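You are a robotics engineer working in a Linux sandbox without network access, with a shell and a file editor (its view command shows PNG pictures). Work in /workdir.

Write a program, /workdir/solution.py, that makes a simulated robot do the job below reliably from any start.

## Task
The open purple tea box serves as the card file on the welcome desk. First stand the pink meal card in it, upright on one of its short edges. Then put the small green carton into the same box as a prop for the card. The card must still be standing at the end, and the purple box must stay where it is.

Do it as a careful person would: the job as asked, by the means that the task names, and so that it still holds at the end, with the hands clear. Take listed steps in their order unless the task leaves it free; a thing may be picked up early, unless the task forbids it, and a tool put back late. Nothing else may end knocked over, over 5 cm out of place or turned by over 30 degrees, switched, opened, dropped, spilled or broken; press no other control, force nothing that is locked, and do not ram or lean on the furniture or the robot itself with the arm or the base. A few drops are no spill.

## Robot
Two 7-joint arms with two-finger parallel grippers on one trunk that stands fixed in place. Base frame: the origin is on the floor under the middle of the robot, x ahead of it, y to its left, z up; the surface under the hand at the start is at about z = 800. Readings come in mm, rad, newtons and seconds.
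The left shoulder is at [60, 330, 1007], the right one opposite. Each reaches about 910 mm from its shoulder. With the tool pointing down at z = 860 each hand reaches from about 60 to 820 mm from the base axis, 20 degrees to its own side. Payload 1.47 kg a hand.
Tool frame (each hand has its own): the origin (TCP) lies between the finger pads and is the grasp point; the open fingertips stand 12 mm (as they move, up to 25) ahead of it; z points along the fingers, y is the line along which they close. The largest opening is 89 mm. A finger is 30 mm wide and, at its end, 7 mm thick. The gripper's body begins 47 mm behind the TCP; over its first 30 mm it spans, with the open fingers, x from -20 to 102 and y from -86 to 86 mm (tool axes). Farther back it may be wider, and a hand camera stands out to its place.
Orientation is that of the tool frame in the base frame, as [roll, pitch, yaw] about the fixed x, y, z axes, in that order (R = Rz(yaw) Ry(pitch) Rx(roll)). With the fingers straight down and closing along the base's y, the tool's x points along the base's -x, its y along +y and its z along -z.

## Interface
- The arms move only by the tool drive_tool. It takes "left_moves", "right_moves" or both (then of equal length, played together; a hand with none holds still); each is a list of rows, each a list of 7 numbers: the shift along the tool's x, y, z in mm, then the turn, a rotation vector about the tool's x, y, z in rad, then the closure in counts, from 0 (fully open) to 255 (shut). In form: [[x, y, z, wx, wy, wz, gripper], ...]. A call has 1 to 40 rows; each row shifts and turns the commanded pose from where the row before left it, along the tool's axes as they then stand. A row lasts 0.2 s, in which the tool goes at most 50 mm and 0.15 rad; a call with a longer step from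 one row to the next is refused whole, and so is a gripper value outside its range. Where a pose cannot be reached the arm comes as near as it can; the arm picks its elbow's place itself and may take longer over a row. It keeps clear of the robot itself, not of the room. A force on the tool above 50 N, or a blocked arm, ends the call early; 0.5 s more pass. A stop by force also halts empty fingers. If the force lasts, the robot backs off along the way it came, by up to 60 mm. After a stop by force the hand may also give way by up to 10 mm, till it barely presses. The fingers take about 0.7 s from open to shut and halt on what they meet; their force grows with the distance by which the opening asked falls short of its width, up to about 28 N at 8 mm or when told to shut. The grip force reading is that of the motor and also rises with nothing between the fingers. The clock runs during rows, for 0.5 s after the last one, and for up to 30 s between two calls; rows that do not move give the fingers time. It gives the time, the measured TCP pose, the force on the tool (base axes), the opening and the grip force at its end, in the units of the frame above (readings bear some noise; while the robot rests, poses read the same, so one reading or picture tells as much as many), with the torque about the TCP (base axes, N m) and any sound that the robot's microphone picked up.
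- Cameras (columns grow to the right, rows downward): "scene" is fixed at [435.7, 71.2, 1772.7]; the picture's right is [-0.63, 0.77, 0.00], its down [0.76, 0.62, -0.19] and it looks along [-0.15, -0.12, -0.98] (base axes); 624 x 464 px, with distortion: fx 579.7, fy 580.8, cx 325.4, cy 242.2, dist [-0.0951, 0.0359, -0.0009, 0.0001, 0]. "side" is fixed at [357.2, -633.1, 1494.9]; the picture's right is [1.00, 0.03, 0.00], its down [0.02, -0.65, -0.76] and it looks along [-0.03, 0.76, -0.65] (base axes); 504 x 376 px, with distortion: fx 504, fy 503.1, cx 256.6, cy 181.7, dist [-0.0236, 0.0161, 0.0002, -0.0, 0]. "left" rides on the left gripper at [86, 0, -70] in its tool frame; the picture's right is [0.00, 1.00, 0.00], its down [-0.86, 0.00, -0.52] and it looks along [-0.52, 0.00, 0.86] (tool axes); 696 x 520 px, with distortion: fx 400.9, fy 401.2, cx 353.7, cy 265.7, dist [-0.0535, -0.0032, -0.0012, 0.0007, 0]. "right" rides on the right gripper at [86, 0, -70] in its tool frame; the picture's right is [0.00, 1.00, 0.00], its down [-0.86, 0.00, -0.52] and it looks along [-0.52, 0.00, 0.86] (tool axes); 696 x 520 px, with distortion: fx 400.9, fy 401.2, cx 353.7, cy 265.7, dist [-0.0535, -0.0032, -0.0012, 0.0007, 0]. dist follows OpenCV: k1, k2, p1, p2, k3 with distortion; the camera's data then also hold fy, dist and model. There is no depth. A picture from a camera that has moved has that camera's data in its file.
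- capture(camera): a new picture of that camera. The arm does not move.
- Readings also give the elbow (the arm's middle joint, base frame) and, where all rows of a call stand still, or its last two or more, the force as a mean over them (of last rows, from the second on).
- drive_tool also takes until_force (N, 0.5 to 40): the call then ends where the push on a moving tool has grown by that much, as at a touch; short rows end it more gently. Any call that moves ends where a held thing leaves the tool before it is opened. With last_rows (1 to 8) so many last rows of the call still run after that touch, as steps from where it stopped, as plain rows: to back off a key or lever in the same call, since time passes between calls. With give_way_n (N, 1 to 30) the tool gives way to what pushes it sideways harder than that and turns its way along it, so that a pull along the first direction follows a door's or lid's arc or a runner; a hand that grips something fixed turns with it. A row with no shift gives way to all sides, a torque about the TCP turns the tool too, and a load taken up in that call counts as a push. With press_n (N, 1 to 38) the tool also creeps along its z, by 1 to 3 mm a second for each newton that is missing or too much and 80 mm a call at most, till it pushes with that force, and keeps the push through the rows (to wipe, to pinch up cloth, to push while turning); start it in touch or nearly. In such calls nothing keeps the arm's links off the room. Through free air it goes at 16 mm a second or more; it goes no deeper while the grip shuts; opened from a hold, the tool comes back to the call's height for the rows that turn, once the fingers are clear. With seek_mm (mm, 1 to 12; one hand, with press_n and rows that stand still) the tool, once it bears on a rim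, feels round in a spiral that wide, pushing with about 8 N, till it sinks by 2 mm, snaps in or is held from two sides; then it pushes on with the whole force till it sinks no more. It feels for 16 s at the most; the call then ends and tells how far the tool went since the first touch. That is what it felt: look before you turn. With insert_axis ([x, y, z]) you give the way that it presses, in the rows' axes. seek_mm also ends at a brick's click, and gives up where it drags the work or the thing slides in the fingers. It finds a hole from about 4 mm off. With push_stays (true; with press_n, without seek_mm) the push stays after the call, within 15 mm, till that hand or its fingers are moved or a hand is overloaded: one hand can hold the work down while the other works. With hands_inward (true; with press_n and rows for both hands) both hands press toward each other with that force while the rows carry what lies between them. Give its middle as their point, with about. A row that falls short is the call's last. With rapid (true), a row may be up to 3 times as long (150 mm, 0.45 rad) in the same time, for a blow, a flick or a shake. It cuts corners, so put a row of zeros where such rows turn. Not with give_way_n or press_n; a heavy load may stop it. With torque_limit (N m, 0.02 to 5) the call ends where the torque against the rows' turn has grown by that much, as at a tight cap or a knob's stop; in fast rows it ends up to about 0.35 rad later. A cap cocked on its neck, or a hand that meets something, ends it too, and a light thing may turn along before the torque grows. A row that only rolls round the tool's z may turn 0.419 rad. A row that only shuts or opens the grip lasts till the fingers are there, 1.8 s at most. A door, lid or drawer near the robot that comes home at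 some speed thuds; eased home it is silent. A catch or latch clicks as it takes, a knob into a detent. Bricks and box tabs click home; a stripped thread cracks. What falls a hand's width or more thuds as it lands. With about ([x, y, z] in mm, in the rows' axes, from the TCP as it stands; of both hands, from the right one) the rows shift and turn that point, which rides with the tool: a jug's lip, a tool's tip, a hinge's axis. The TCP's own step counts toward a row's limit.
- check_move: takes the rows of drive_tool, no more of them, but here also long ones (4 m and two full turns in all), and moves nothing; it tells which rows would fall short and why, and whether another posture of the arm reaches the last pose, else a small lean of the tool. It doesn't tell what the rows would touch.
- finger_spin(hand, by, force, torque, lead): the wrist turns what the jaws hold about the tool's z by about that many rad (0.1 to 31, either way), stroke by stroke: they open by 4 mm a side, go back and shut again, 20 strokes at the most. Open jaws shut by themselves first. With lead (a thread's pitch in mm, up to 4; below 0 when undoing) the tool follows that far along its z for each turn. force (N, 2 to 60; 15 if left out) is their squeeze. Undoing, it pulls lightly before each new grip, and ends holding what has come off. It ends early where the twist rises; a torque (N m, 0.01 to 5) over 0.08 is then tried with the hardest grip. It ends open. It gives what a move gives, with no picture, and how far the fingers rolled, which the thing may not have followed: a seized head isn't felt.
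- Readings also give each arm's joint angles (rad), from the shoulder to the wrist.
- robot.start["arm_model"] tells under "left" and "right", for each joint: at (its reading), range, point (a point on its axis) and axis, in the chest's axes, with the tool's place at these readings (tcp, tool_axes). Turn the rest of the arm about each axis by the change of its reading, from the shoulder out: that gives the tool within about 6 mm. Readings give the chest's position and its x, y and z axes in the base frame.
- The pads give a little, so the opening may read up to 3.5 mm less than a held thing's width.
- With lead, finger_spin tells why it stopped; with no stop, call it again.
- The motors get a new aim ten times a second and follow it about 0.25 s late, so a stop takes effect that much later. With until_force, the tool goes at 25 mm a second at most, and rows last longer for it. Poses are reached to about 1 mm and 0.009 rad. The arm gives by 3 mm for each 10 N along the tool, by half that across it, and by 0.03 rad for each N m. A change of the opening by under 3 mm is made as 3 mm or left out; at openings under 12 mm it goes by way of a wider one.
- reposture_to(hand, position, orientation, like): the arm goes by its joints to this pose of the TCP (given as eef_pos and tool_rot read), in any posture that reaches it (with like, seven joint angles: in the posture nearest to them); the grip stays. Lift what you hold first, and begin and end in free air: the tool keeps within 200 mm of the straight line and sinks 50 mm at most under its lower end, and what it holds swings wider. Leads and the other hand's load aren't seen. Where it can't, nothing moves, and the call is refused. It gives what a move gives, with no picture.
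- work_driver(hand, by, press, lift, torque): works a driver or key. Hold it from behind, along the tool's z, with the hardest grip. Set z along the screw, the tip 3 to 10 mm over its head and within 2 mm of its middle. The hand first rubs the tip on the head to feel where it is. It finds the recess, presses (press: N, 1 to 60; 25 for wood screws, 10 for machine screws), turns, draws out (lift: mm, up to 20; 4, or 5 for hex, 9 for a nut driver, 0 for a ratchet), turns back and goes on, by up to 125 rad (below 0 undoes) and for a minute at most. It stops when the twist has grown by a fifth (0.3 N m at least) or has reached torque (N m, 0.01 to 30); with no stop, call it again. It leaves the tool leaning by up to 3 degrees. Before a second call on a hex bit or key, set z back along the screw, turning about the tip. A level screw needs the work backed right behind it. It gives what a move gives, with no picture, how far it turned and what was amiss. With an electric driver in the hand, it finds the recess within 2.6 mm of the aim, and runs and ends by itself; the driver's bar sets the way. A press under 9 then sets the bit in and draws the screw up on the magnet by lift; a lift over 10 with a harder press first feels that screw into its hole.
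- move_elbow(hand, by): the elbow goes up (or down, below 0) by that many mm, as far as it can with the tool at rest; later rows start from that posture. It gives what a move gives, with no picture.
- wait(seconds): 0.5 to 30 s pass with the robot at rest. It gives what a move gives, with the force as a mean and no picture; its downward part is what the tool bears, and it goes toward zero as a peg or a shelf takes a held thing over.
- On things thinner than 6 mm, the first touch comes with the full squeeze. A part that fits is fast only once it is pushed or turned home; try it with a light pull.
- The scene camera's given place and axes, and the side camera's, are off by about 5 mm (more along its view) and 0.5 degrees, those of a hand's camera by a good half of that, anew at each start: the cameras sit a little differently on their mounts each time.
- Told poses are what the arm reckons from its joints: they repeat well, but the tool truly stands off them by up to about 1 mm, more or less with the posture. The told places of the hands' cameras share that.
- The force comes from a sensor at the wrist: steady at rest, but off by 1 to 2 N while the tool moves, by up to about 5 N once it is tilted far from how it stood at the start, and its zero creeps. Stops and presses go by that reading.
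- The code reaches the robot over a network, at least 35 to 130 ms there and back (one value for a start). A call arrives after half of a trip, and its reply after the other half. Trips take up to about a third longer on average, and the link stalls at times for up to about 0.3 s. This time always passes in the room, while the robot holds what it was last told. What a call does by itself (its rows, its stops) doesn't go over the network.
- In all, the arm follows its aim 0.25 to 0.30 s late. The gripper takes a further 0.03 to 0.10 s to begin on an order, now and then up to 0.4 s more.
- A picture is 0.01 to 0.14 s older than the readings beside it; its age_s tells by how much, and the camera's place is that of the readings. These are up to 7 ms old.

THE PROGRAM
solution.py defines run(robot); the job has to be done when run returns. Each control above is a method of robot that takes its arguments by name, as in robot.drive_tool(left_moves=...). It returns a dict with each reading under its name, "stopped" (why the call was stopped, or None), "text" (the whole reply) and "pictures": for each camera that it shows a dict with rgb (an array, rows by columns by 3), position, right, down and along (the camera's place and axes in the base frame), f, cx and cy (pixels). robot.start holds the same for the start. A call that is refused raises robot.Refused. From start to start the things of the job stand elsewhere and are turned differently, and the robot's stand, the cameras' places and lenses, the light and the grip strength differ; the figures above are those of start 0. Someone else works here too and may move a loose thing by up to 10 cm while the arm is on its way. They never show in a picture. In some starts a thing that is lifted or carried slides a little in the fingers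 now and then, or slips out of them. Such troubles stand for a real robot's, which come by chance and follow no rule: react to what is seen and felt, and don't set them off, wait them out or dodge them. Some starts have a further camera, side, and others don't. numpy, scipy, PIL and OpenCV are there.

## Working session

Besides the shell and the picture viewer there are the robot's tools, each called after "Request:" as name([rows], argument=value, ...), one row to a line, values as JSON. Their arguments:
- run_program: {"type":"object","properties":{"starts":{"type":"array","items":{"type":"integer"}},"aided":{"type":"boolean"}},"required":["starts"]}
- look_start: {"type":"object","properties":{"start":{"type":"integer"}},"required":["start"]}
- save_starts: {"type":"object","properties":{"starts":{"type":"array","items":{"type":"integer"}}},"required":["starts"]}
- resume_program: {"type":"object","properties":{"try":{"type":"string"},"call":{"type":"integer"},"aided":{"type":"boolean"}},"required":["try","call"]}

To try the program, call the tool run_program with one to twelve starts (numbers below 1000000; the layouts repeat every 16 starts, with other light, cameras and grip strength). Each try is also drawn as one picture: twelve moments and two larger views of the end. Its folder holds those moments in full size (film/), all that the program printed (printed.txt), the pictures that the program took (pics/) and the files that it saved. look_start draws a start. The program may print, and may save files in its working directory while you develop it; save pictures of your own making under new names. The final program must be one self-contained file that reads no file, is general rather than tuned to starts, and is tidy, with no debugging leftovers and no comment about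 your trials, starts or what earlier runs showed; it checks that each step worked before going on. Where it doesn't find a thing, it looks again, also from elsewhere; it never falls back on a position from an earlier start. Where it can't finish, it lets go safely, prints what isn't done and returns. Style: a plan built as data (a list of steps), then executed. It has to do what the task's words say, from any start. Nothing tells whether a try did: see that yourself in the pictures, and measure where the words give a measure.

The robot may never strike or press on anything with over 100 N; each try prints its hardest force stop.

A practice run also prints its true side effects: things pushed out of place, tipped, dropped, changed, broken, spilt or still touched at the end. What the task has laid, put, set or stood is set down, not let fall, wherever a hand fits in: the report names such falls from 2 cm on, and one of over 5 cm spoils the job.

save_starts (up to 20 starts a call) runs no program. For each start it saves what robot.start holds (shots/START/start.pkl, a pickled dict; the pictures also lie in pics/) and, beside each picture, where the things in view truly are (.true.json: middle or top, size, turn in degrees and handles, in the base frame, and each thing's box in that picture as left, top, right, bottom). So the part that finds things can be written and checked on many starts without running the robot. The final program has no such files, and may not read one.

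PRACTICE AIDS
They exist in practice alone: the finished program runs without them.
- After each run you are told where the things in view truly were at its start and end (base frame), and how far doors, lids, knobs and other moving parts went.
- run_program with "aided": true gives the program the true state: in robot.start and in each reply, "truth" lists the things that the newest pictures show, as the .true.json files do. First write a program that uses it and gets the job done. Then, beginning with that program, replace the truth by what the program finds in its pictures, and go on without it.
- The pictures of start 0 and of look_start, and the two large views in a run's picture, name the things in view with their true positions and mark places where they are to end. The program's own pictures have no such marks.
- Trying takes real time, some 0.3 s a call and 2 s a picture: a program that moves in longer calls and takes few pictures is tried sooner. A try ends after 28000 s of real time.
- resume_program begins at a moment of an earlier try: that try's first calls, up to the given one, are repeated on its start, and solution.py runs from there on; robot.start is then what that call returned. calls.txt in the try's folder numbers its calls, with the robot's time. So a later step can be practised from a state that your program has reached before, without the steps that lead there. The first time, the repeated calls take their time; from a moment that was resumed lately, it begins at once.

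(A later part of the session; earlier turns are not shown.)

Request:
run_program(starts=[48,49,51,54,55,57,58,59,62,63], aided=false)

```text
start 48: the program ran to its end; ended at 297 s after 245 calls; force stops 1, the hardest at 50 N; side effects: none; picture: runs/043_start48/film.png
truly, at the start (base frame, mm): meal card middle [316.0, 28.0, 801.0], turned -72.0 degrees; tea box top [531.0, 0.0, 803.0], turned 35.0 degrees; stock cube box middle [459.0, -173.0, 836.0], turned -44.0 degrees; tea box middle [531.0, 0.0, 839.0], turned 35.0 degrees; rubber stamp middle [492.0, 180.0, 839.0], turned -90.0 degrees; sanitiser pump middle [714.0, 40.0, 964.0], slid to -0.0 (shut 0.0, open 13.0); ticket tray middle [312.0, -380.0, 810.0], turned -90.0 degrees; coin middle [370.0, 350.0, 805.0], turned 90.0 degrees; guest counter reset button middle [690.0, -136.0, 863.0], slid to -0.0 (shut 0.0, open 4.0); guest counter count button middle [690.0, -178.0, 863.0], slid to -0.0 (shut 0.0, open 4.0); coin middle [370.0, 400.0, 805.0], turned 90.0 degrees; meal ticket printer print button middle [628.0, -405.0, 888.0], slid to -0.0 (shut 0.0, open 4.0); coin dish middle [370.0, 400.0, 804.0], turned -90.0 degrees
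truly, at the end (base frame, mm): meal card middle [534.0, 32.0, 866.0], turned -55.0 degrees; stock cube box middle [522.0, -8.0, 839.0], turned 34.0 degrees; tea box middle [531.0, 0.0, 839.0], turned 35.0 degrees; coin middle [370.0, 450.0, 805.0], turned 90.0 degrees; ticket tray middle [312.0, -380.0, 810.0], turned -90.0 degrees; coin middle [370.0, 400.0, 805.0], turned 90.0 degrees; coin dish middle [370.0, 400.0, 804.0], turned -90.0 degrees; coin middle [370.0, 350.0, 805.0], turned 90.0 degrees; meal ticket printer print button middle [628.0, -405.0, 888.0], slid to -0.0 (shut 0.0, open 4.0)
truly, parts that move: sanitiser pump slides from 0 (shut) to 13 (open) mm: -0 at the start, -0 to -0 on the way, -0 at the end; guest counter reset button slides from 0 (shut) to 4 (open) mm: -0 at the start, -0 to -0 on the way, -0 at the end; guest counter count button slides from 0 (shut) to 4 (open) mm: -0 at the start, -0 to -0 on the way, -0 at the end; meal ticket printer print button slides from 0 (shut) to 4 (open) mm: -0 at the start, -0 to -0 on the way, -0 at the end; top welcome desk drawer slides from 0 (shut) to 468 (open) mm: 0 at the start, 0 to 0 on the way, 0 at the end; meal ticket printer lid turns from 0 (shut) to 100 (open) degrees: -0 at the start, -0 to -0 on the way, -0 at the end; middle welcome desk drawer slides from 0 (shut) to 468 (open) mm: 0 at the start, 0 to 0 on the way, 0 at the end
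The card stands in the box, and the carton props it.

start 49: the program ran to its end; ended at 265 s after 205 calls; force stops 0; side effects: none; picture: runs/043_start49/film.png
truly, at the start (base frame, mm): meal card middle [336.0, 91.0, 801.0], turned -178.0 degrees; tea box top [595.0, 54.0, 803.0], turned 179.0 degrees; stock cube box middle [385.0, -20.0, 836.0], turned 110.0 degrees; tea box middle [595.0, 54.0, 839.0], turned 179.0 degrees; ticket tray middle [350.0, -246.0, 810.0], turned -90.0 degrees; guest counter reset button middle [690.0, -136.0, 863.0], slid to -0.0 (shut 0.0, open 4.0); sanitiser pump middle [714.0, 40.0, 964.0], slid to -0.0 (shut 0.0, open 13.0); guest counter count button middle [690.0, -178.0, 863.0], slid to -0.0 (shut 0.0, open 4.0); rubber stamp middle [530.0, 314.0, 839.0], turned -90.0 degrees; coin middle [370.0, 350.0, 805.0], turned 90.0 degrees; meal ticket printer print button middle [628.0, -405.0, 888.0], slid to -0.0 (shut 0.0, open 4.0); coin middle [370.0, 400.0, 805.0], turned 90.0 degrees; coin dish middle [370.0, 400.0, 804.0], turned -90.0 degrees
truly, at the end (base frame, mm): meal card middle [615.0, 78.0, 866.0], turned 89.0 degrees; stock cube box middle [580.0, 56.0, 839.0], turned -1.0 degrees; tea box middle [595.0, 54.0, 839.0], turned 179.0 degrees; coin middle [370.0, 450.0, 805.0], turned 90.0 degrees; coin middle [370.0, 400.0, 805.0], turned 90.0 degrees; coin dish middle [370.0, 400.0, 804.0], turned -90.0 degrees; coin middle [370.0, 350.0, 805.0], turned 90.0 degrees; ticket tray middle [350.0, -246.0, 810.0], turned -90.0 degrees; rubber stamp middle [530.0, 314.0, 839.0], turned -90.0 degrees; meal ticket printer print button middle [628.0, -405.0, 888.0], slid to -0.0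 (shut 0.0, open 4.0)
truly, parts that move: guest counter reset button slides from 0 (shut) to 4 (open) mm: -0 at the start, -0 to -0 on the way, -0 at the end; sanitiser pump slides from 0 (shut) to 13 (open) mm: -0 at the start, -0 to -0 on the way, -0 at the end; guest counter count button slides from 0 (shut) to 4 (open) mm: -0 at the start, -0 to -0 on the way, -0 at the end; meal ticket printer print button slides from 0 (shut) to 4 (open) mm: -0 at the start, -0 to -0 on the way, -0 at the end; top welcome desk drawer slides from 0 (shut) to 468 (open) mm: 0 at the start, 0 to 0 on the way, 0 at the end; middle welcome desk drawer slides from 0 (shut) to 468 (open) mm: 0 at the start, 0 to 0 on the way, 0 at the end; meal ticket printer lid turns from 0 (shut) to 100 (open) degrees: -0 at the start, -0 to -0 on the way, -0 at the end
The card stands in the box, and the carton props it.

start 51: the program ran to its end; ended at 247 s after 208 calls; force stops 0; side effects: none; picture: runs/043_start51/film.png
truly, at the start (base frame, mm): meal card middle [376.0, 58.0, 801.0], turned 26.0 degrees; tea box top [562.0, 28.0, 803.0], turned -94.0 degrees; stock cube box middle [494.0, -159.0, 836.0], turned 36.0 degrees; tea box middle [562.0, 28.0, 839.0], turned -94.0 degrees; ticket tray middle [400.0, -309.0, 810.0], turned -90.0 degrees; meal ticket printer print button middle [678.0, -305.0, 888.0], slid to -0.0 (shut 0.0, open 4.0); rubber stamp middle [580.0, 251.0, 839.0], turned -90.0 degrees; guest counter count button middle [740.0, -78.0, 863.0], slid to -0.0 (shut 0.0, open 4.0)
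truly, at the end (base frame, mm): meal card middle [536.0, 12.0, 866.0], turned -4.0 degrees; stock cube box middle [560.0, 45.0, 839.0], turned 87.0 degrees; tea box middle [562.0, 28.0, 839.0], turned -94.0 degrees; coin middle [420.0, 450.0, 805.0], turned 90.0 degrees; coin middle [420.0, 500.0, 805.0], turned 90.0 degrees; coin dish middle [420.0, 500.0, 804.0], turned -90.0 degrees; coin middle [420.0, 550.0, 805.0], turned 90.0 degrees; ticket tray middle [400.0, -309.0, 810.0], turned -90.0 degrees
truly, parts that move: meal ticket printer print button slides from 0 (shut) to 4 (open) mm: -0 at the start, -0 to -0 on the way, -0 at the end; guest counter count button slides from 0 (shut) to 4 (open) mm: -0 at the start, -0 to -0 on the way, -0 at the end; sanitiser pump slides from 0 (shut) to 13 (open) mm: -0 at the start, -0 to -0 on the way, -0 at the end; guest counter reset button slides from 0 (shut) to 4 (open) mm: -0 at the start, -0 to -0 on the way, -0 at the end; top welcome desk drawer slides from 0 (shut) to 468 (open) mm: 0 at the start, 0 to 0 on the way, 0 at the end; meal ticket printer lid turns from 0 (shut) to 100 (open) degrees: -0 at the start, -0 to -0 on the way, -0 at the end
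The card stands in the box, and the carton props it.

start 54: the program ran to its end; ended at 236 s after 203 calls; force stops 0; side effects: none; picture: runs/043_start54/film.png
truly, at the start (base frame, mm): meal card middle [392.0, 227.0, 801.0], turned 174.0 degrees; tea box top [526.0, 120.0, 803.0], turned -98.0 degrees; stock cube box middle [446.0, -45.0, 836.0], turned -83.0 degrees; tea box middle [526.0, 120.0, 839.0], turned -98.0 degrees; rubber stamp middle [580.0, 241.0, 839.0], turned -90.0 degrees; coin middle [420.0, 450.0, 805.0], turned 90.0 degrees; coin middle [420.0, 500.0, 805.0], turned 90.0 degrees; coin dish middle [420.0, 500.0, 804.0], turned -90.0 degrees; ticket tray middle [400.0, -319.0, 810.0], turned -90.0 degrees; sanitiser pump middle [764.0, 140.0, 964.0], slid to -0.0 (shut 0.0, open 13.0); coin middle [420.0, 550.0, 805.0], turned 90.0 degrees; guest counter count button middle [740.0, -78.0, 863.0], slid to -0.0 (shut 0.0, open 4.0)
truly, at the end (base frame, mm): meal card middle [503.0, 141.0, 866.0], turned 173.0 degrees; stock cube box middle [520.0, 105.0, 839.0], turned -97.0 degrees; tea box middle [525.0, 120.0, 839.0], turned -97.0 degrees; coin middle [420.0, 450.0, 805.0], turned 90.0 degrees; coin middle [420.0, 500.0, 805.0], turned 90.0 degrees; coin dish middle [420.0, 500.0, 804.0], turned -90.0 degrees; ticket tray middle [400.0, -319.0, 810.0], turned -90.0 degrees
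truly, parts that move: sanitiser pump slides from 0 (shut) to 13 (open) mm: -0 at the start, -0 to -0 on the way, -0 at the end; guest counter count button slides from 0 (shut) to 4 (open) mm: -0 at the start, -0 to -0 on the way, -0 at the end; top welcome desk drawer slides from 0 (shut) to 468 (open) mm: 0 at the start, 0 to 0 on the way, 0 at the end; guest counter reset button slides from 0 (shut) to 4 (open) mm: -0 at the start, -0 to -0 on the way, -0 at the end; meal ticket printer print button slides from 0 (shut) to 4 (open) mm: -0 at the start, -0 to -0 on the way, -0 at the end; meal ticket printer lid turns from 0 (shut) to 100 (open) degrees: -0 at the start, -0 to -0 on the way, -0 at the end
The card stands in the box, and the carton props it.

start 55: the program ran to its end; ended at 284 s after 236 calls; force stops 0; side effects: none; picture: runs/043_start55/film.png
truly, at the start (base frame, mm): meal card middle [293.0, 99.0, 801.0], turned -86.0 degrees; tea box top [525.0, 68.0, 803.0], turned 127.0 degrees; stock cube box middle [437.0, -53.0, 836.0], turned -21.0 degrees; tea box middle [525.0, 68.0, 839.0], turned 127.0 degrees; coin middle [370.0, 300.0, 805.0], turned 90.0 degrees; rubber stamp middle [530.0, 211.0, 839.0], turned -90.0 degrees; coin middle [370.0, 350.0, 805.0], turned 90.0 degrees; coin dish middle [370.0, 350.0, 804.0], turned -90.0 degrees; ticket tray middle [350.0, -349.0, 810.0], turned -90.0 degrees; coin middle [370.0, 400.0, 805.0], turned 90.0 degrees; sanitiser pump middle [714.0, -10.0, 964.0], slid to -0.0 (shut 0.0, open 13.0); guest counter reset button middle [690.0, -186.0, 863.0], slid to -0.0 (shut 0.0, open 4.0); guest counter count button middle [690.0, -228.0, 863.0], slid to -0.0 (shut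 0.0, open 4.0)
truly, at the end (base frame, mm): meal card middle [516.0, 40.0, 866.0], turned -143.0 degrees; stock cube box middle [515.0, 81.0, 839.0], turned 126.0 degrees; tea box middle [525.0, 68.0, 839.0], turned 127.0 degrees; coin middle [370.0, 400.0, 805.0], turned 90.0 degrees; ticket tray middle [350.0, -349.0, 810.0], turned -90.0 degrees; coin middle [370.0, 350.0, 805.0], turned 90.0 degrees; coin dish middle [370.0, 350.0, 804.0], turned -90.0 degrees; coin middle [370.0, 300.0, 805.0], turned 90.0 degrees; meal ticket printer print button middle [628.0, -455.0, 888.0], slid to -0.0 (shut 0.0, open 4.0)
truly, parts that move: sanitiser pump slides from 0 (shut) to 13 (open) mm: -0 at the start, -0 to -0 on the way, -0 at the end; guest counter reset button slides from 0 (shut) to 4 (open) mm: -0 at the start, -0 to -0 on the way, -0 at the end; guest counter count button slides from 0 (shut) to 4 (open) mm: -0 at the start, -0 to -0 on the way, -0 at the end; meal ticket printer print button slides from 0 (shut) to 4 (open) mm: -0 at the start, -0 to -0 on the way, -0 at the end; top welcome desk drawer slides from 0 (shut) to 468 (open) mm: 0 at the start, 0 to 0 on the way, 0 at the end
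pick up the carton: the carton has slipped out of the right hand
The card stands in the box, and the carton props it.

start 57: the program ran to its end; ended at 265 s after 209 calls; force stops 0; side effects: none; picture: runs/043_start57/film.png
truly, at the start (base frame, mm): meal card middle [294.0, 116.0, 801.0], turned 101.0 degrees; tea box top [576.0, -28.0, 803.0], turned 112.0 degrees; stock cube box middle [387.0, -142.0, 836.0], turned -173.0 degrees; tea box middle [576.0, -28.0, 839.0], turned 112.0 degrees; ticket tray middle [350.0, -400.0, 810.0], turned -90.0 degrees; rubber stamp middle [530.0, 160.0, 839.0], turned -90.0 degrees; meal ticket printer print button middle [628.0, -355.0, 888.0], slid to -0.0 (shut 0.0, open 4.0); sanitiser pump middle [714.0, 90.0, 964.0], slid to -0.0 (shut 0.0, open 13.0)
truly, at the end (base frame, mm): meal card middle [560.0, -53.0, 866.0], turned -158.0 degrees; tea box top [576.0, -28.0, 803.0], turned 112.0 degrees; stock cube box middle [567.0, -15.0, 839.0], turned -68.0 degrees; tea box middle [576.0, -28.0, 839.0], turned 112.0 degrees; coin middle [370.0, 450.0, 805.0], turned 90.0 degrees; coin middle [370.0, 500.0, 805.0], turned 90.0 degrees; coin dish middle [370.0, 450.0, 804.0], turned -90.0 degrees; ticket tray middle [350.0, -400.0, 810.0], turned -90.0 degrees; coin middle [370.0, 400.0, 805.0], turned 90.0 degrees; meal ticket printer print button middle [628.0, -355.0, 888.0], slid to -0.0 (shut 0.0, open 4.0)
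truly, parts that move: meal ticket printer print button slides from 0 (shut) to 4 (open) mm: -0 at the start, -0 to -0 on the way, -0 at the end; sanitiser pump slides from 0 (shut) to 13 (open) mm: -0 at the start, -0 to -0 on the way, -0 at the end; top welcome desk drawer slides from 0 (shut) to 468 (open) mm: 0 at the start, 0 to 0 on the way, 0 at the end; guest counter count button slides from 0 (shut) to 4 (open) mm: -0 at the start, -0 to -0 on the way, -0 at the end; guest counter reset button slides from 0 (shut) to 4 (open) mm: -0 at the start, -0 to -0 on the way, -0 at the end; meal ticket printer lid turns from 0 (shut) to 100 (open) degrees: -0 at the start, -0 to -0 on the way, -0 at the end; middle welcome desk drawer slides from 0 (shut) to 468 (open) mm: 0 at the start, 0 to 0 on the way, 0 at the end
The card stands in the box, and the carton props it.

start 58: the program ran to its end; ended at 520 s after 394 calls; force stops 0; side effects: stamp was pushed out of place; picture: runs/043_start58/film.png
truly, at the start (base frame, mm): meal card middle [353.0, -3.0, 801.0], turned -134.0 degrees; tea box top [533.0, -140.0, 803.0], turned -82.0 degrees; stock cube box middle [441.0, -191.0, 836.0], turned -75.0 degrees; tea box middle [533.0, -140.0, 839.0], turned -82.0 degrees; rubber stamp middle [580.0, 97.0, 839.0], turned -90.0 degrees; ticket tray middle [400.0, -463.0, 810.0], turned -90.0 degrees; sanitiser pump middle [764.0, 40.0, 964.0], slid to -0.0 (shut 0.0, open 13.0)
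truly, at the end (base frame, mm): meal card middle [511.0, -161.0, 866.0], turned -172.0 degrees; tea box top [533.0, -140.0, 803.0], turned -82.0 degrees; stock cube box middle [527.0, -125.0, 839.0], turned -81.0 degrees; tea box middle [533.0, -140.0, 839.0], turned -82.0 degrees; ticket tray middle [400.0, -463.0, 810.0], turned -90.0 degrees; coin middle [420.0, 400.0, 805.0], turned 90.0 degrees; coin dish middle [420.0, 400.0, 804.0], turned -90.0 degrees; coin middle [420.0, 350.0, 805.0], turned 90.0 degrees; meal ticket printer print button middle [678.0, -405.0, 888.0], slid to -0.0 (shut 0.0, open 4.0)
truly, parts that move: sanitiser pump slides from 0 (shut) to 13 (open) mm: -0 at the start, -0 to -0 on the way, -0 at the end; meal ticket printer print button slides from 0 (shut) to 4 (open) mm: -0 at the start, -0 to -0 on the way, -0 at the end; guest counter reset button slides from 0 (shut) to 4 (open) mm: -0 at the start, -0 to -0 on the way, -0 at the end; top welcome desk drawer slides from 0 (shut) to 468 (open) mm: 0 at the start, 0 to 0 on the way, 0 at the end; guest counter count button slides from 0 (shut) to 4 (open) mm: -0 at the start, -0 to -0 on the way, -0 at the end; meal ticket printer lid turns from 0 (shut) to 100 (open) degrees: -0 at the start, -0 to -0 on the way, -0 at the end; middle welcome desk drawer slides from 0 (shut) to 468 (open) mm: 0 at the start, 0 to 0 on the way, 0 at the end
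stand the card in the box: the card has slipped out of the left hand
stand the card in the box: the card has slipped out of the left hand
The card stands in the box, and the carton props it.

start 59: the program ran to its end; ended at 239 s after 188 calls; force stops 0; side effects: none; picture: runs/043_start59/film.png
truly, at the start (base frame, mm): meal card middle [370.0, 223.0, 801.0], turned -152.0 degrees; tea box top [606.0, 31.0, 803.0], turned -104.0 degrees; stock cube box middle [493.0, -21.0, 836.0], turned 71.0 degrees; tea box middle [606.0, 31.0, 839.0], turned -104.0 degrees; ticket tray middle [400.0, -265.0, 810.0], turned -90.0 degrees; rubber stamp middle [580.0, 295.0, 839.0], turned -90.0 degrees; coin middle [420.0, 400.0, 805.0], turned 90.0 degrees
truly, at the end (base frame, mm): meal card middle [577.0, 19.0, 866.0], turned 166.0 degrees; stock cube box middle [609.0, 45.0, 839.0], turned -104.0 degrees; tea box middle [606.0, 31.0, 839.0], turned -104.0 degrees; coin middle [420.0, 450.0, 805.0], turned 90.0 degrees; coin middle [420.0, 500.0, 805.0], turned 90.0 degrees; coin dish middle [420.0, 450.0, 804.0], turned -90.0 degrees; coin middle [420.0, 400.0, 805.0], turned 90.0 degrees; ticket tray middle [400.0, -265.0, 810.0], turned -90.0 degrees; rubber stamp middle [580.0, 295.0, 839.0], turned -90.0 degrees
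truly, parts that move: top welcome desk drawer slides from 0 (shut) to 468 (open) mm: 0 at the start, 0 to 0 on the way, 0 at the end; sanitiser pump slides from 0 (shut) to 13 (open) mm: -0 at the start, -0 to -0 on the way, -0 at the end; guest counter reset button slides from 0 (shut) to 4 (open) mm: -0 at the start, -0 to -0 on the way, -0 at the end; guest counter count button slides from 0 (shut) to 4 (open) mm: -0 at the start, -0 to -0 on the way, -0 at the end; meal ticket printer print button slides from 0 (shut) to 4 (open) mm: -0 at the start, -0 to -0 on the way, -0 at the end; meal ticket printer lid turns from 0 (shut) to 100 (open) degrees: -0 at the start, -0 to -0 on the way, -0 at the end
The card stands in the box, and the carton props it.

start 62: the program ran to its end; ended at 270 s after 210 calls; force stops 0; side effects: none; picture: runs/043_start62/film.png
truly, at the start (base frame, mm): meal card middle [402.0, 138.0, 801.0], turned -51.0 degrees; tea box top [556.0, -48.0, 803.0], turned 63.0 degrees; stock cube box middle [417.0, -201.0, 836.0], turned -66.0 degrees; tea box middle [556.0, -48.0, 839.0], turned 63.0 degrees; rubber stamp middle [530.0, 193.0, 839.0], turned -90.0 degrees; sanitiser pump middle [714.0, 90.0, 964.0], slid to -0.0 (shut 0.0, open 13.0); ticket tray middle [350.0, -367.0, 810.0], turned -90.0 degrees; meal ticket printer print button middle [628.0, -355.0, 888.0], slid to -0.0 (shut 0.0, open 4.0); coin middle [370.0, 400.0, 805.0], turned 90.0 degrees; guest counter count button middle [690.0, -128.0, 863.0], slid to -0.0 (shut 0.0, open 4.0)
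truly, at the end (base frame, mm): meal card middle [541.0, -21.0, 866.0], turned -27.0 degrees; tea box top [556.0, -47.0, 803.0], turned 63.0 degrees; stock cube box middle [547.0, -61.0, 839.0], turned 62.0 degrees; tea box middle [556.0, -47.0, 839.0], turned 63.0 degrees; coin middle [370.0, 450.0, 805.0], turned 90.0 degrees; coin middle [370.0, 500.0, 805.0], turned 90.0 degrees; coin dish middle [370.0, 450.0, 804.0], turned -90.0 degrees; coin middle [370.0, 400.0, 805.0], turned 90.0 degrees; ticket tray middle [350.0, -367.0, 810.0], turned -90.0 degrees; meal ticket printer print button middle [628.0, -355.0, 888.0], slid to -0.0 (shut 0.0, open 4.0)
truly, parts that move: sanitiser pump slides from 0 (shut) to 13 (open) mm: -0 at the start, -0 to -0 on the way, -0 at the end; meal ticket printer print button slides from 0 (shut) to 4 (open) mm: -0 at the start, -0 to -0 on the way, -0 at the end; guest counter count button slides from 0 (shut) to 4 (open) mm: -0 at the start, -0 to -0 on the way, -0 at the end; guest counter reset button slides from 0 (shut) to 4 (open) mm: -0 at the start, -0 to -0 on the way, -0 at the end; top welcome desk drawer slides from 0 (shut) to 468 (open) mm: 0 at the start, 0 to 0 on the way, 0 at the end; meal ticket printer lid turns from 0 (shut) to 100 (open) degrees: -0 at the start, -0 to -0 on the way, -0 at the end
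The card stands in the box, and the carton props it.

start 63: the program ran to its end; ended at 243 s after 192 calls; force stops 0; side effects: none; picture: runs/043_start63/film.png
truly, at the start (base frame, mm): meal card middle [330.0, -22.0, 801.0], turned 40.0 degrees; tea box top [578.0, -70.0, 803.0], turned -75.0 degrees; stock cube box middle [366.0, -145.0, 836.0], turned 107.0 degrees; tea box middle [578.0, -70.0, 839.0], turned -75.0 degrees; meal ticket printer print button middle [628.0, -355.0, 888.0], slid to -0.0 (shut 0.0, open 4.0); rubber stamp middle [530.0, 134.0, 839.0], turned -90.0 degrees; ticket tray middle [350.0, -426.0, 810.0], turned -90.0 degrees; sanitiser pump middle [714.0, 90.0, 964.0], slid to -0.0 (shut 0.0, open 13.0); guest counter count button middle [690.0, -128.0, 863.0], slid to -0.0 (shut 0.0, open 4.0); meal ticket printer lid middle [716.0, -330.0, 892.0], turned to -0.0 degrees (shut 0.0, open 100.0); guest counter reset button middle [690.0, -86.0, 863.0], slid to -0.0 (shut 0.0, open 4.0); sanitiser bottle middle [730.0, 90.0, 869.0], turned -90.0 degrees
truly, at the end (base frame, mm): meal card middle [558.0, -93.0, 866.0], turned 15.0 degrees; stock cube box middle [573.0, -55.0, 839.0], turned -75.0 degrees; tea box middle [578.0, -70.0, 839.0], turned -75.0 degrees; ticket tray middle [350.0, -426.0, 810.0], turned -90.0 degrees; coin middle [370.0, 450.0, 805.0], turned 90.0 degrees; coin middle [370.0, 500.0, 805.0], turned 90.0 degrees; coin dish middle [370.0, 450.0, 804.0], turned -90.0 degrees; coin middle [370.0, 400.0, 805.0], turned 90.0 degrees; meal ticket printer print button middle [628.0, -355.0, 888.0], slid to -0.0 (shut 0.0, open 4.0)
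truly, parts that move: meal ticket printer print button slides from 0 (shut) to 4 (open) mm: -0 at the start, -0 to -0 on the way, -0 at the end; sanitiser pump slides from 0 (shut) to 13 (open) mm: -0 at the start, -0 to -0 on the way, -0 at the end; guest counter count button slides from 0 (shut) to 4 (open) mm: -0 at the start, -0 to -0 on the way, -0 at the end; meal ticket printer lid turns from 0 (shut) to 100 (open) degrees: -0 at the start, -0 to -0 on the way, -0 at the end; guest counter reset button slides from 0 (shut) to 4 (open) mm: -0 at the start, -0 to -0 on the way, -0 at the end; top welcome desk drawer slides from 0 (shut) to 468 (open) mm: 0 at the start, 0 to 0 on the way, 0 at the end
The card stands in the box, and the carton props it.
```

```bash
cd /workdir && python sm.py 043 | cut -c1-330; grep -B3 -A2 "passed its limit" runs/043_start48/debug.txt | grep -v capture | cut -c1-200; grep -n "slipped\|locate card\|slide_card\|left the tool\|best_seat" runs/043_start58/debug.txt | cut -c1-170
```

```text
043_start48 (316,28,-72) [l 122mm 106d c1.8] (334,150,43) [l 36mm -9d c1.2] (327,182,33) <130 stopped in row 7 (left hand): the force on the tool passed its limit at 50 N (the readings> [l 64mm 0d c1.4] (327,182,33) [l 64mm 0d c1.4] (265,174,32) cslip 4.3 
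   insp 21,13,10 take_carton left 1  slip 0.9,2.5 slip 1.0,2.5 
   insp 21,14,10 in
043_start49 (336,91,2) [r 60mm 32d c2.4] (332,144,32) [l 68mm 0d c1.5] (265,147,33) cslip -1.0 
   insp -18,-16,-8 take_carton left 1  slip 0.1,-0.2 slip -0.0,-0.0 
   insp -18,-17,-8 in
043_start51 (376,58,26) [l 22mm 9d c1.1] (376,78,35) [l 66mm 0d c1.4] (314,98,35) cslip -0.5 
   insp 17,-18,-7 take_carton right 1 slip 0.9,0.0 slip -0.0,0.1 
   insp 17,-18,-6 in
043_start54 (392,227,-6) [l 45mm 40d c1.3] (378,188,36) [l 67mm 0d c1.4] (315,199,36) cslip 0.5 
   insp -18,-19,-6 take_carton left 0  slip -0.1,-0.1 slip -0.1,-0.1 
   insp -18,-19,-6 in
043_start55 (292,99,-86) [l 61mm -60d c1.4] (320,152,38) [l 56mm 0d c1.4] (265,149,38) cslip 3.8 
   insp -18,14,9 <180 stopped in row 6 (right hand): the held thing left the tool> 
   TROUBLE the carton has slipped out of the right hand 
   insp -18,14,9 take_carton right 1 slip 2.9,6.9 slip 3.6,6.6 
   insp -18,14,9 in
043_start57 (294,116,-79) [l 109mm 113d c1.7] (336,216,39) [l 74mm 0d c2.1] (265,197,40) cslip 0.8 
   insp -16,19,7 take_carton right 1 slip 0.2,-0.1 slip -0.0,-0.1 
   insp -17,18,7 in
043_start58 (353,-3,46) [l 26mm -13d c1.2] (372,7,33) [l 110mm 0d c1.7] (315,95,35) <146 stopped in row 8 (left hand): the held thing left the tool> 
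   TROUBLE the card has slipped out of the left hand 
   insp None (586,9,-5) [r 297mm 39d c50.2] (402,221,24) [l 45mm 10d c1.3] (382,189,35) [l 69mm 0d c1.5] (315,198,35) <250 stopped in row 7 (left hand): the held thing left the tool> 
   TROUBLE the card has slipped out of the left hand 
   insp None (564,4,-27) [r 261mm 61d c52.7] (394,197,39) [l 81mm 0d c1.5] (314,197,39) cslip 0.8 
   insp 17,-18,-7 take_carton right 0 slip -0.2,-0.1 slip 0.0,-0.0 
   insp 16,-19,-6 in
043_start59 (370,223,28) [l 62mm 0d c1.4] (314,200,28) cslip -6.0 
   insp 19,-17,-8 take_carton left 1  slip 0.4,0.1 slip 0.1,0.1 
   insp 19,-16,-8 in
043_start62 (403,137,-52) [l 91mm 86d c1.6] (332,194,37) [l 70mm 0d c1.5] (265,199,37) cslip 0.5 
   insp 16,16,6 take_carton right 0 slip 0.0,-0.0 slip -0.0,-0.1 
   insp 17,23,3 in
043_start63 (330,-22,40) [l 139mm 0d c1.9] (264,93,42) cslip -0.2 
   insp 16,-16,-7 take_carton left 1  slip 0.1,-0.1 slip -0.1,-0.1 
   insp 16,-16,-7 in
  confirm card [326.5 182.3 801. ] [ 0.   0.  32.8]  (0.0s)
    128 l 2 {'until_force': 10} t 145.2 [339.6, 182.5, 833.8] w 24.8 F [0.0, 0.0, -0.6] el 1303 
    129 l 9 {'until_force': 3} t 146.9 [340.1, 182.3, 827.6] w 24.8 F [0.2, 0.1, -0.5] el 1304 stopped in row 6 (left hand): TOUCH
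    130 l 18 {'press_n': 8} t 148.6 [339.9, 181.6, 827.6] w 24.8 F [0.3, -0.1, -0.9] el 1304 stopped in row 7 (left hand): the force on the tool passed its limit at 50 N (the readings are from after t
    131 l 3  t 149.8 [339.7, 181.6, 858.0] w 24.8 F [-0.1, 0.3, -0.9] el 1300 
  slide_card left 25.0 [340.  182.3 827.3] [180.   0. 180.] way [-63.5  -7.3   0. ] swing 0 cost 1.4 (29.0s)
66:  best_seat left [18.4  0.  -1.   3.1] (0.9s)
67:  best_seat right [18.1  0.  -1.   0. ] (0.8s)
72:  locate card [353.2  -3.2 801. ] [ 0.   0.  46.5]  (12.2s)
85:  slide_card left 88.8 [353.2  -3.2 814.5] [180.    0.  -43.5] way [22.7 12.9  0. ] swing -13 cost 1.2 (52.1s)
91:  locate card [372.    7.3 801. ] [ 0.   0.  33.2]  (12.3s)
103:  slide_card left 25.0 [385.    7.3 827.3] [180.   0. 180.] way [-58.7  92.6   0. ] swing 0 cost 1.7 (39.9s)
109:  locate card [314.7  94.6 801. ] [ 0.   0.  35.1]  (13.2s)
128:  best_seat left [18.4  0.  -1.   3.1] (0.8s)
129:    146 l 9  t 174.6 [512.7, -74.1, 1030.4] w 0.0 F [-0.1, 0.9, 0.3] el 1253 stopped in row 8 (left hand): the held thing left the tool
130:TROUBLE the card has slipped out of the left hand
143:  best_seat left [19.9  0.  -1.   3.1] (0.9s)
144:  best_seat right [19.6  0.  -1.   0. ] (0.7s)
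152:  locate card [585.6   8.7 801. ] [ 0.   0.  -5.4]  (14.4s)
165:  slide_card right 88.8 [585.6   8.7 814.5] [180.    0.   84.6] way [-208.9  211.1    0. ] swing 39 cost 50.2 (59.3s)
173:  locate card [402.2 221.3 801. ] [ 0.   0.  24.1]  (23.4s)
185:  slide_card left 88.8 [402.2 221.3 814.5] [-180.     0.   -65.9] way [-25.7 -36.6   0. ] swing 10 cost 1.3 (28.5s)
191:  locate card [381.5 188.6 801. ] [ 0.   0.  35.3]  (10.3s)
203:  slide_card left 25.0 [394.5 188.5 827.3] [180.   0. 180.] way [-67.8  11.4   0. ] swing 0 cost 1.5 (32.8s)
209:  locate card [314.9 198.2 801. ] [   0.     0.  -144.9]  (11.6s)
228:  best_seat left [18.4  0.  -1.   3.1] (1.1s)
229:    250 l 9  t 324.1 [509.3, -38.8, 1031.5] w 0.0 F [-0.4, -0.2, -0.7] el 1268 stopped in row 7 (left hand): the held thing left the tool
230:TROUBLE the card has slipped out of the left hand
243:  best_seat left [19.9  0.  -1.   3.1] (1.2s)
244:  best_seat right [19.6  0.  -1.   0. ] (1.0s)
252:  locate card [563.8   3.5 801. ] [  0.    0.  152.6]  (16.0s)
265:  slide_card right 88.8 [563.8   3.5 814.5] [180.    0.   62.6] way [-187.2  181.2    0. ] swing 61 cost 52.7 (61.8s)
271:  locate card [394.5 196.9 801. ] [   0.     0.  -140.7]  (12.0s)
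284:  slide_card left 25.0 [407.5 196.9 827.3] [180.   0. 180.] way [-80.9   3.    0. ] swing 0 cost 1.5 (37.6s)
290:  locate card [313.9 196.9 801. ] [ 0.   0.  39.1]  (10.4s)
309:  best_seat left [18.3  0.  -1.   3.1] (1.0s)
```

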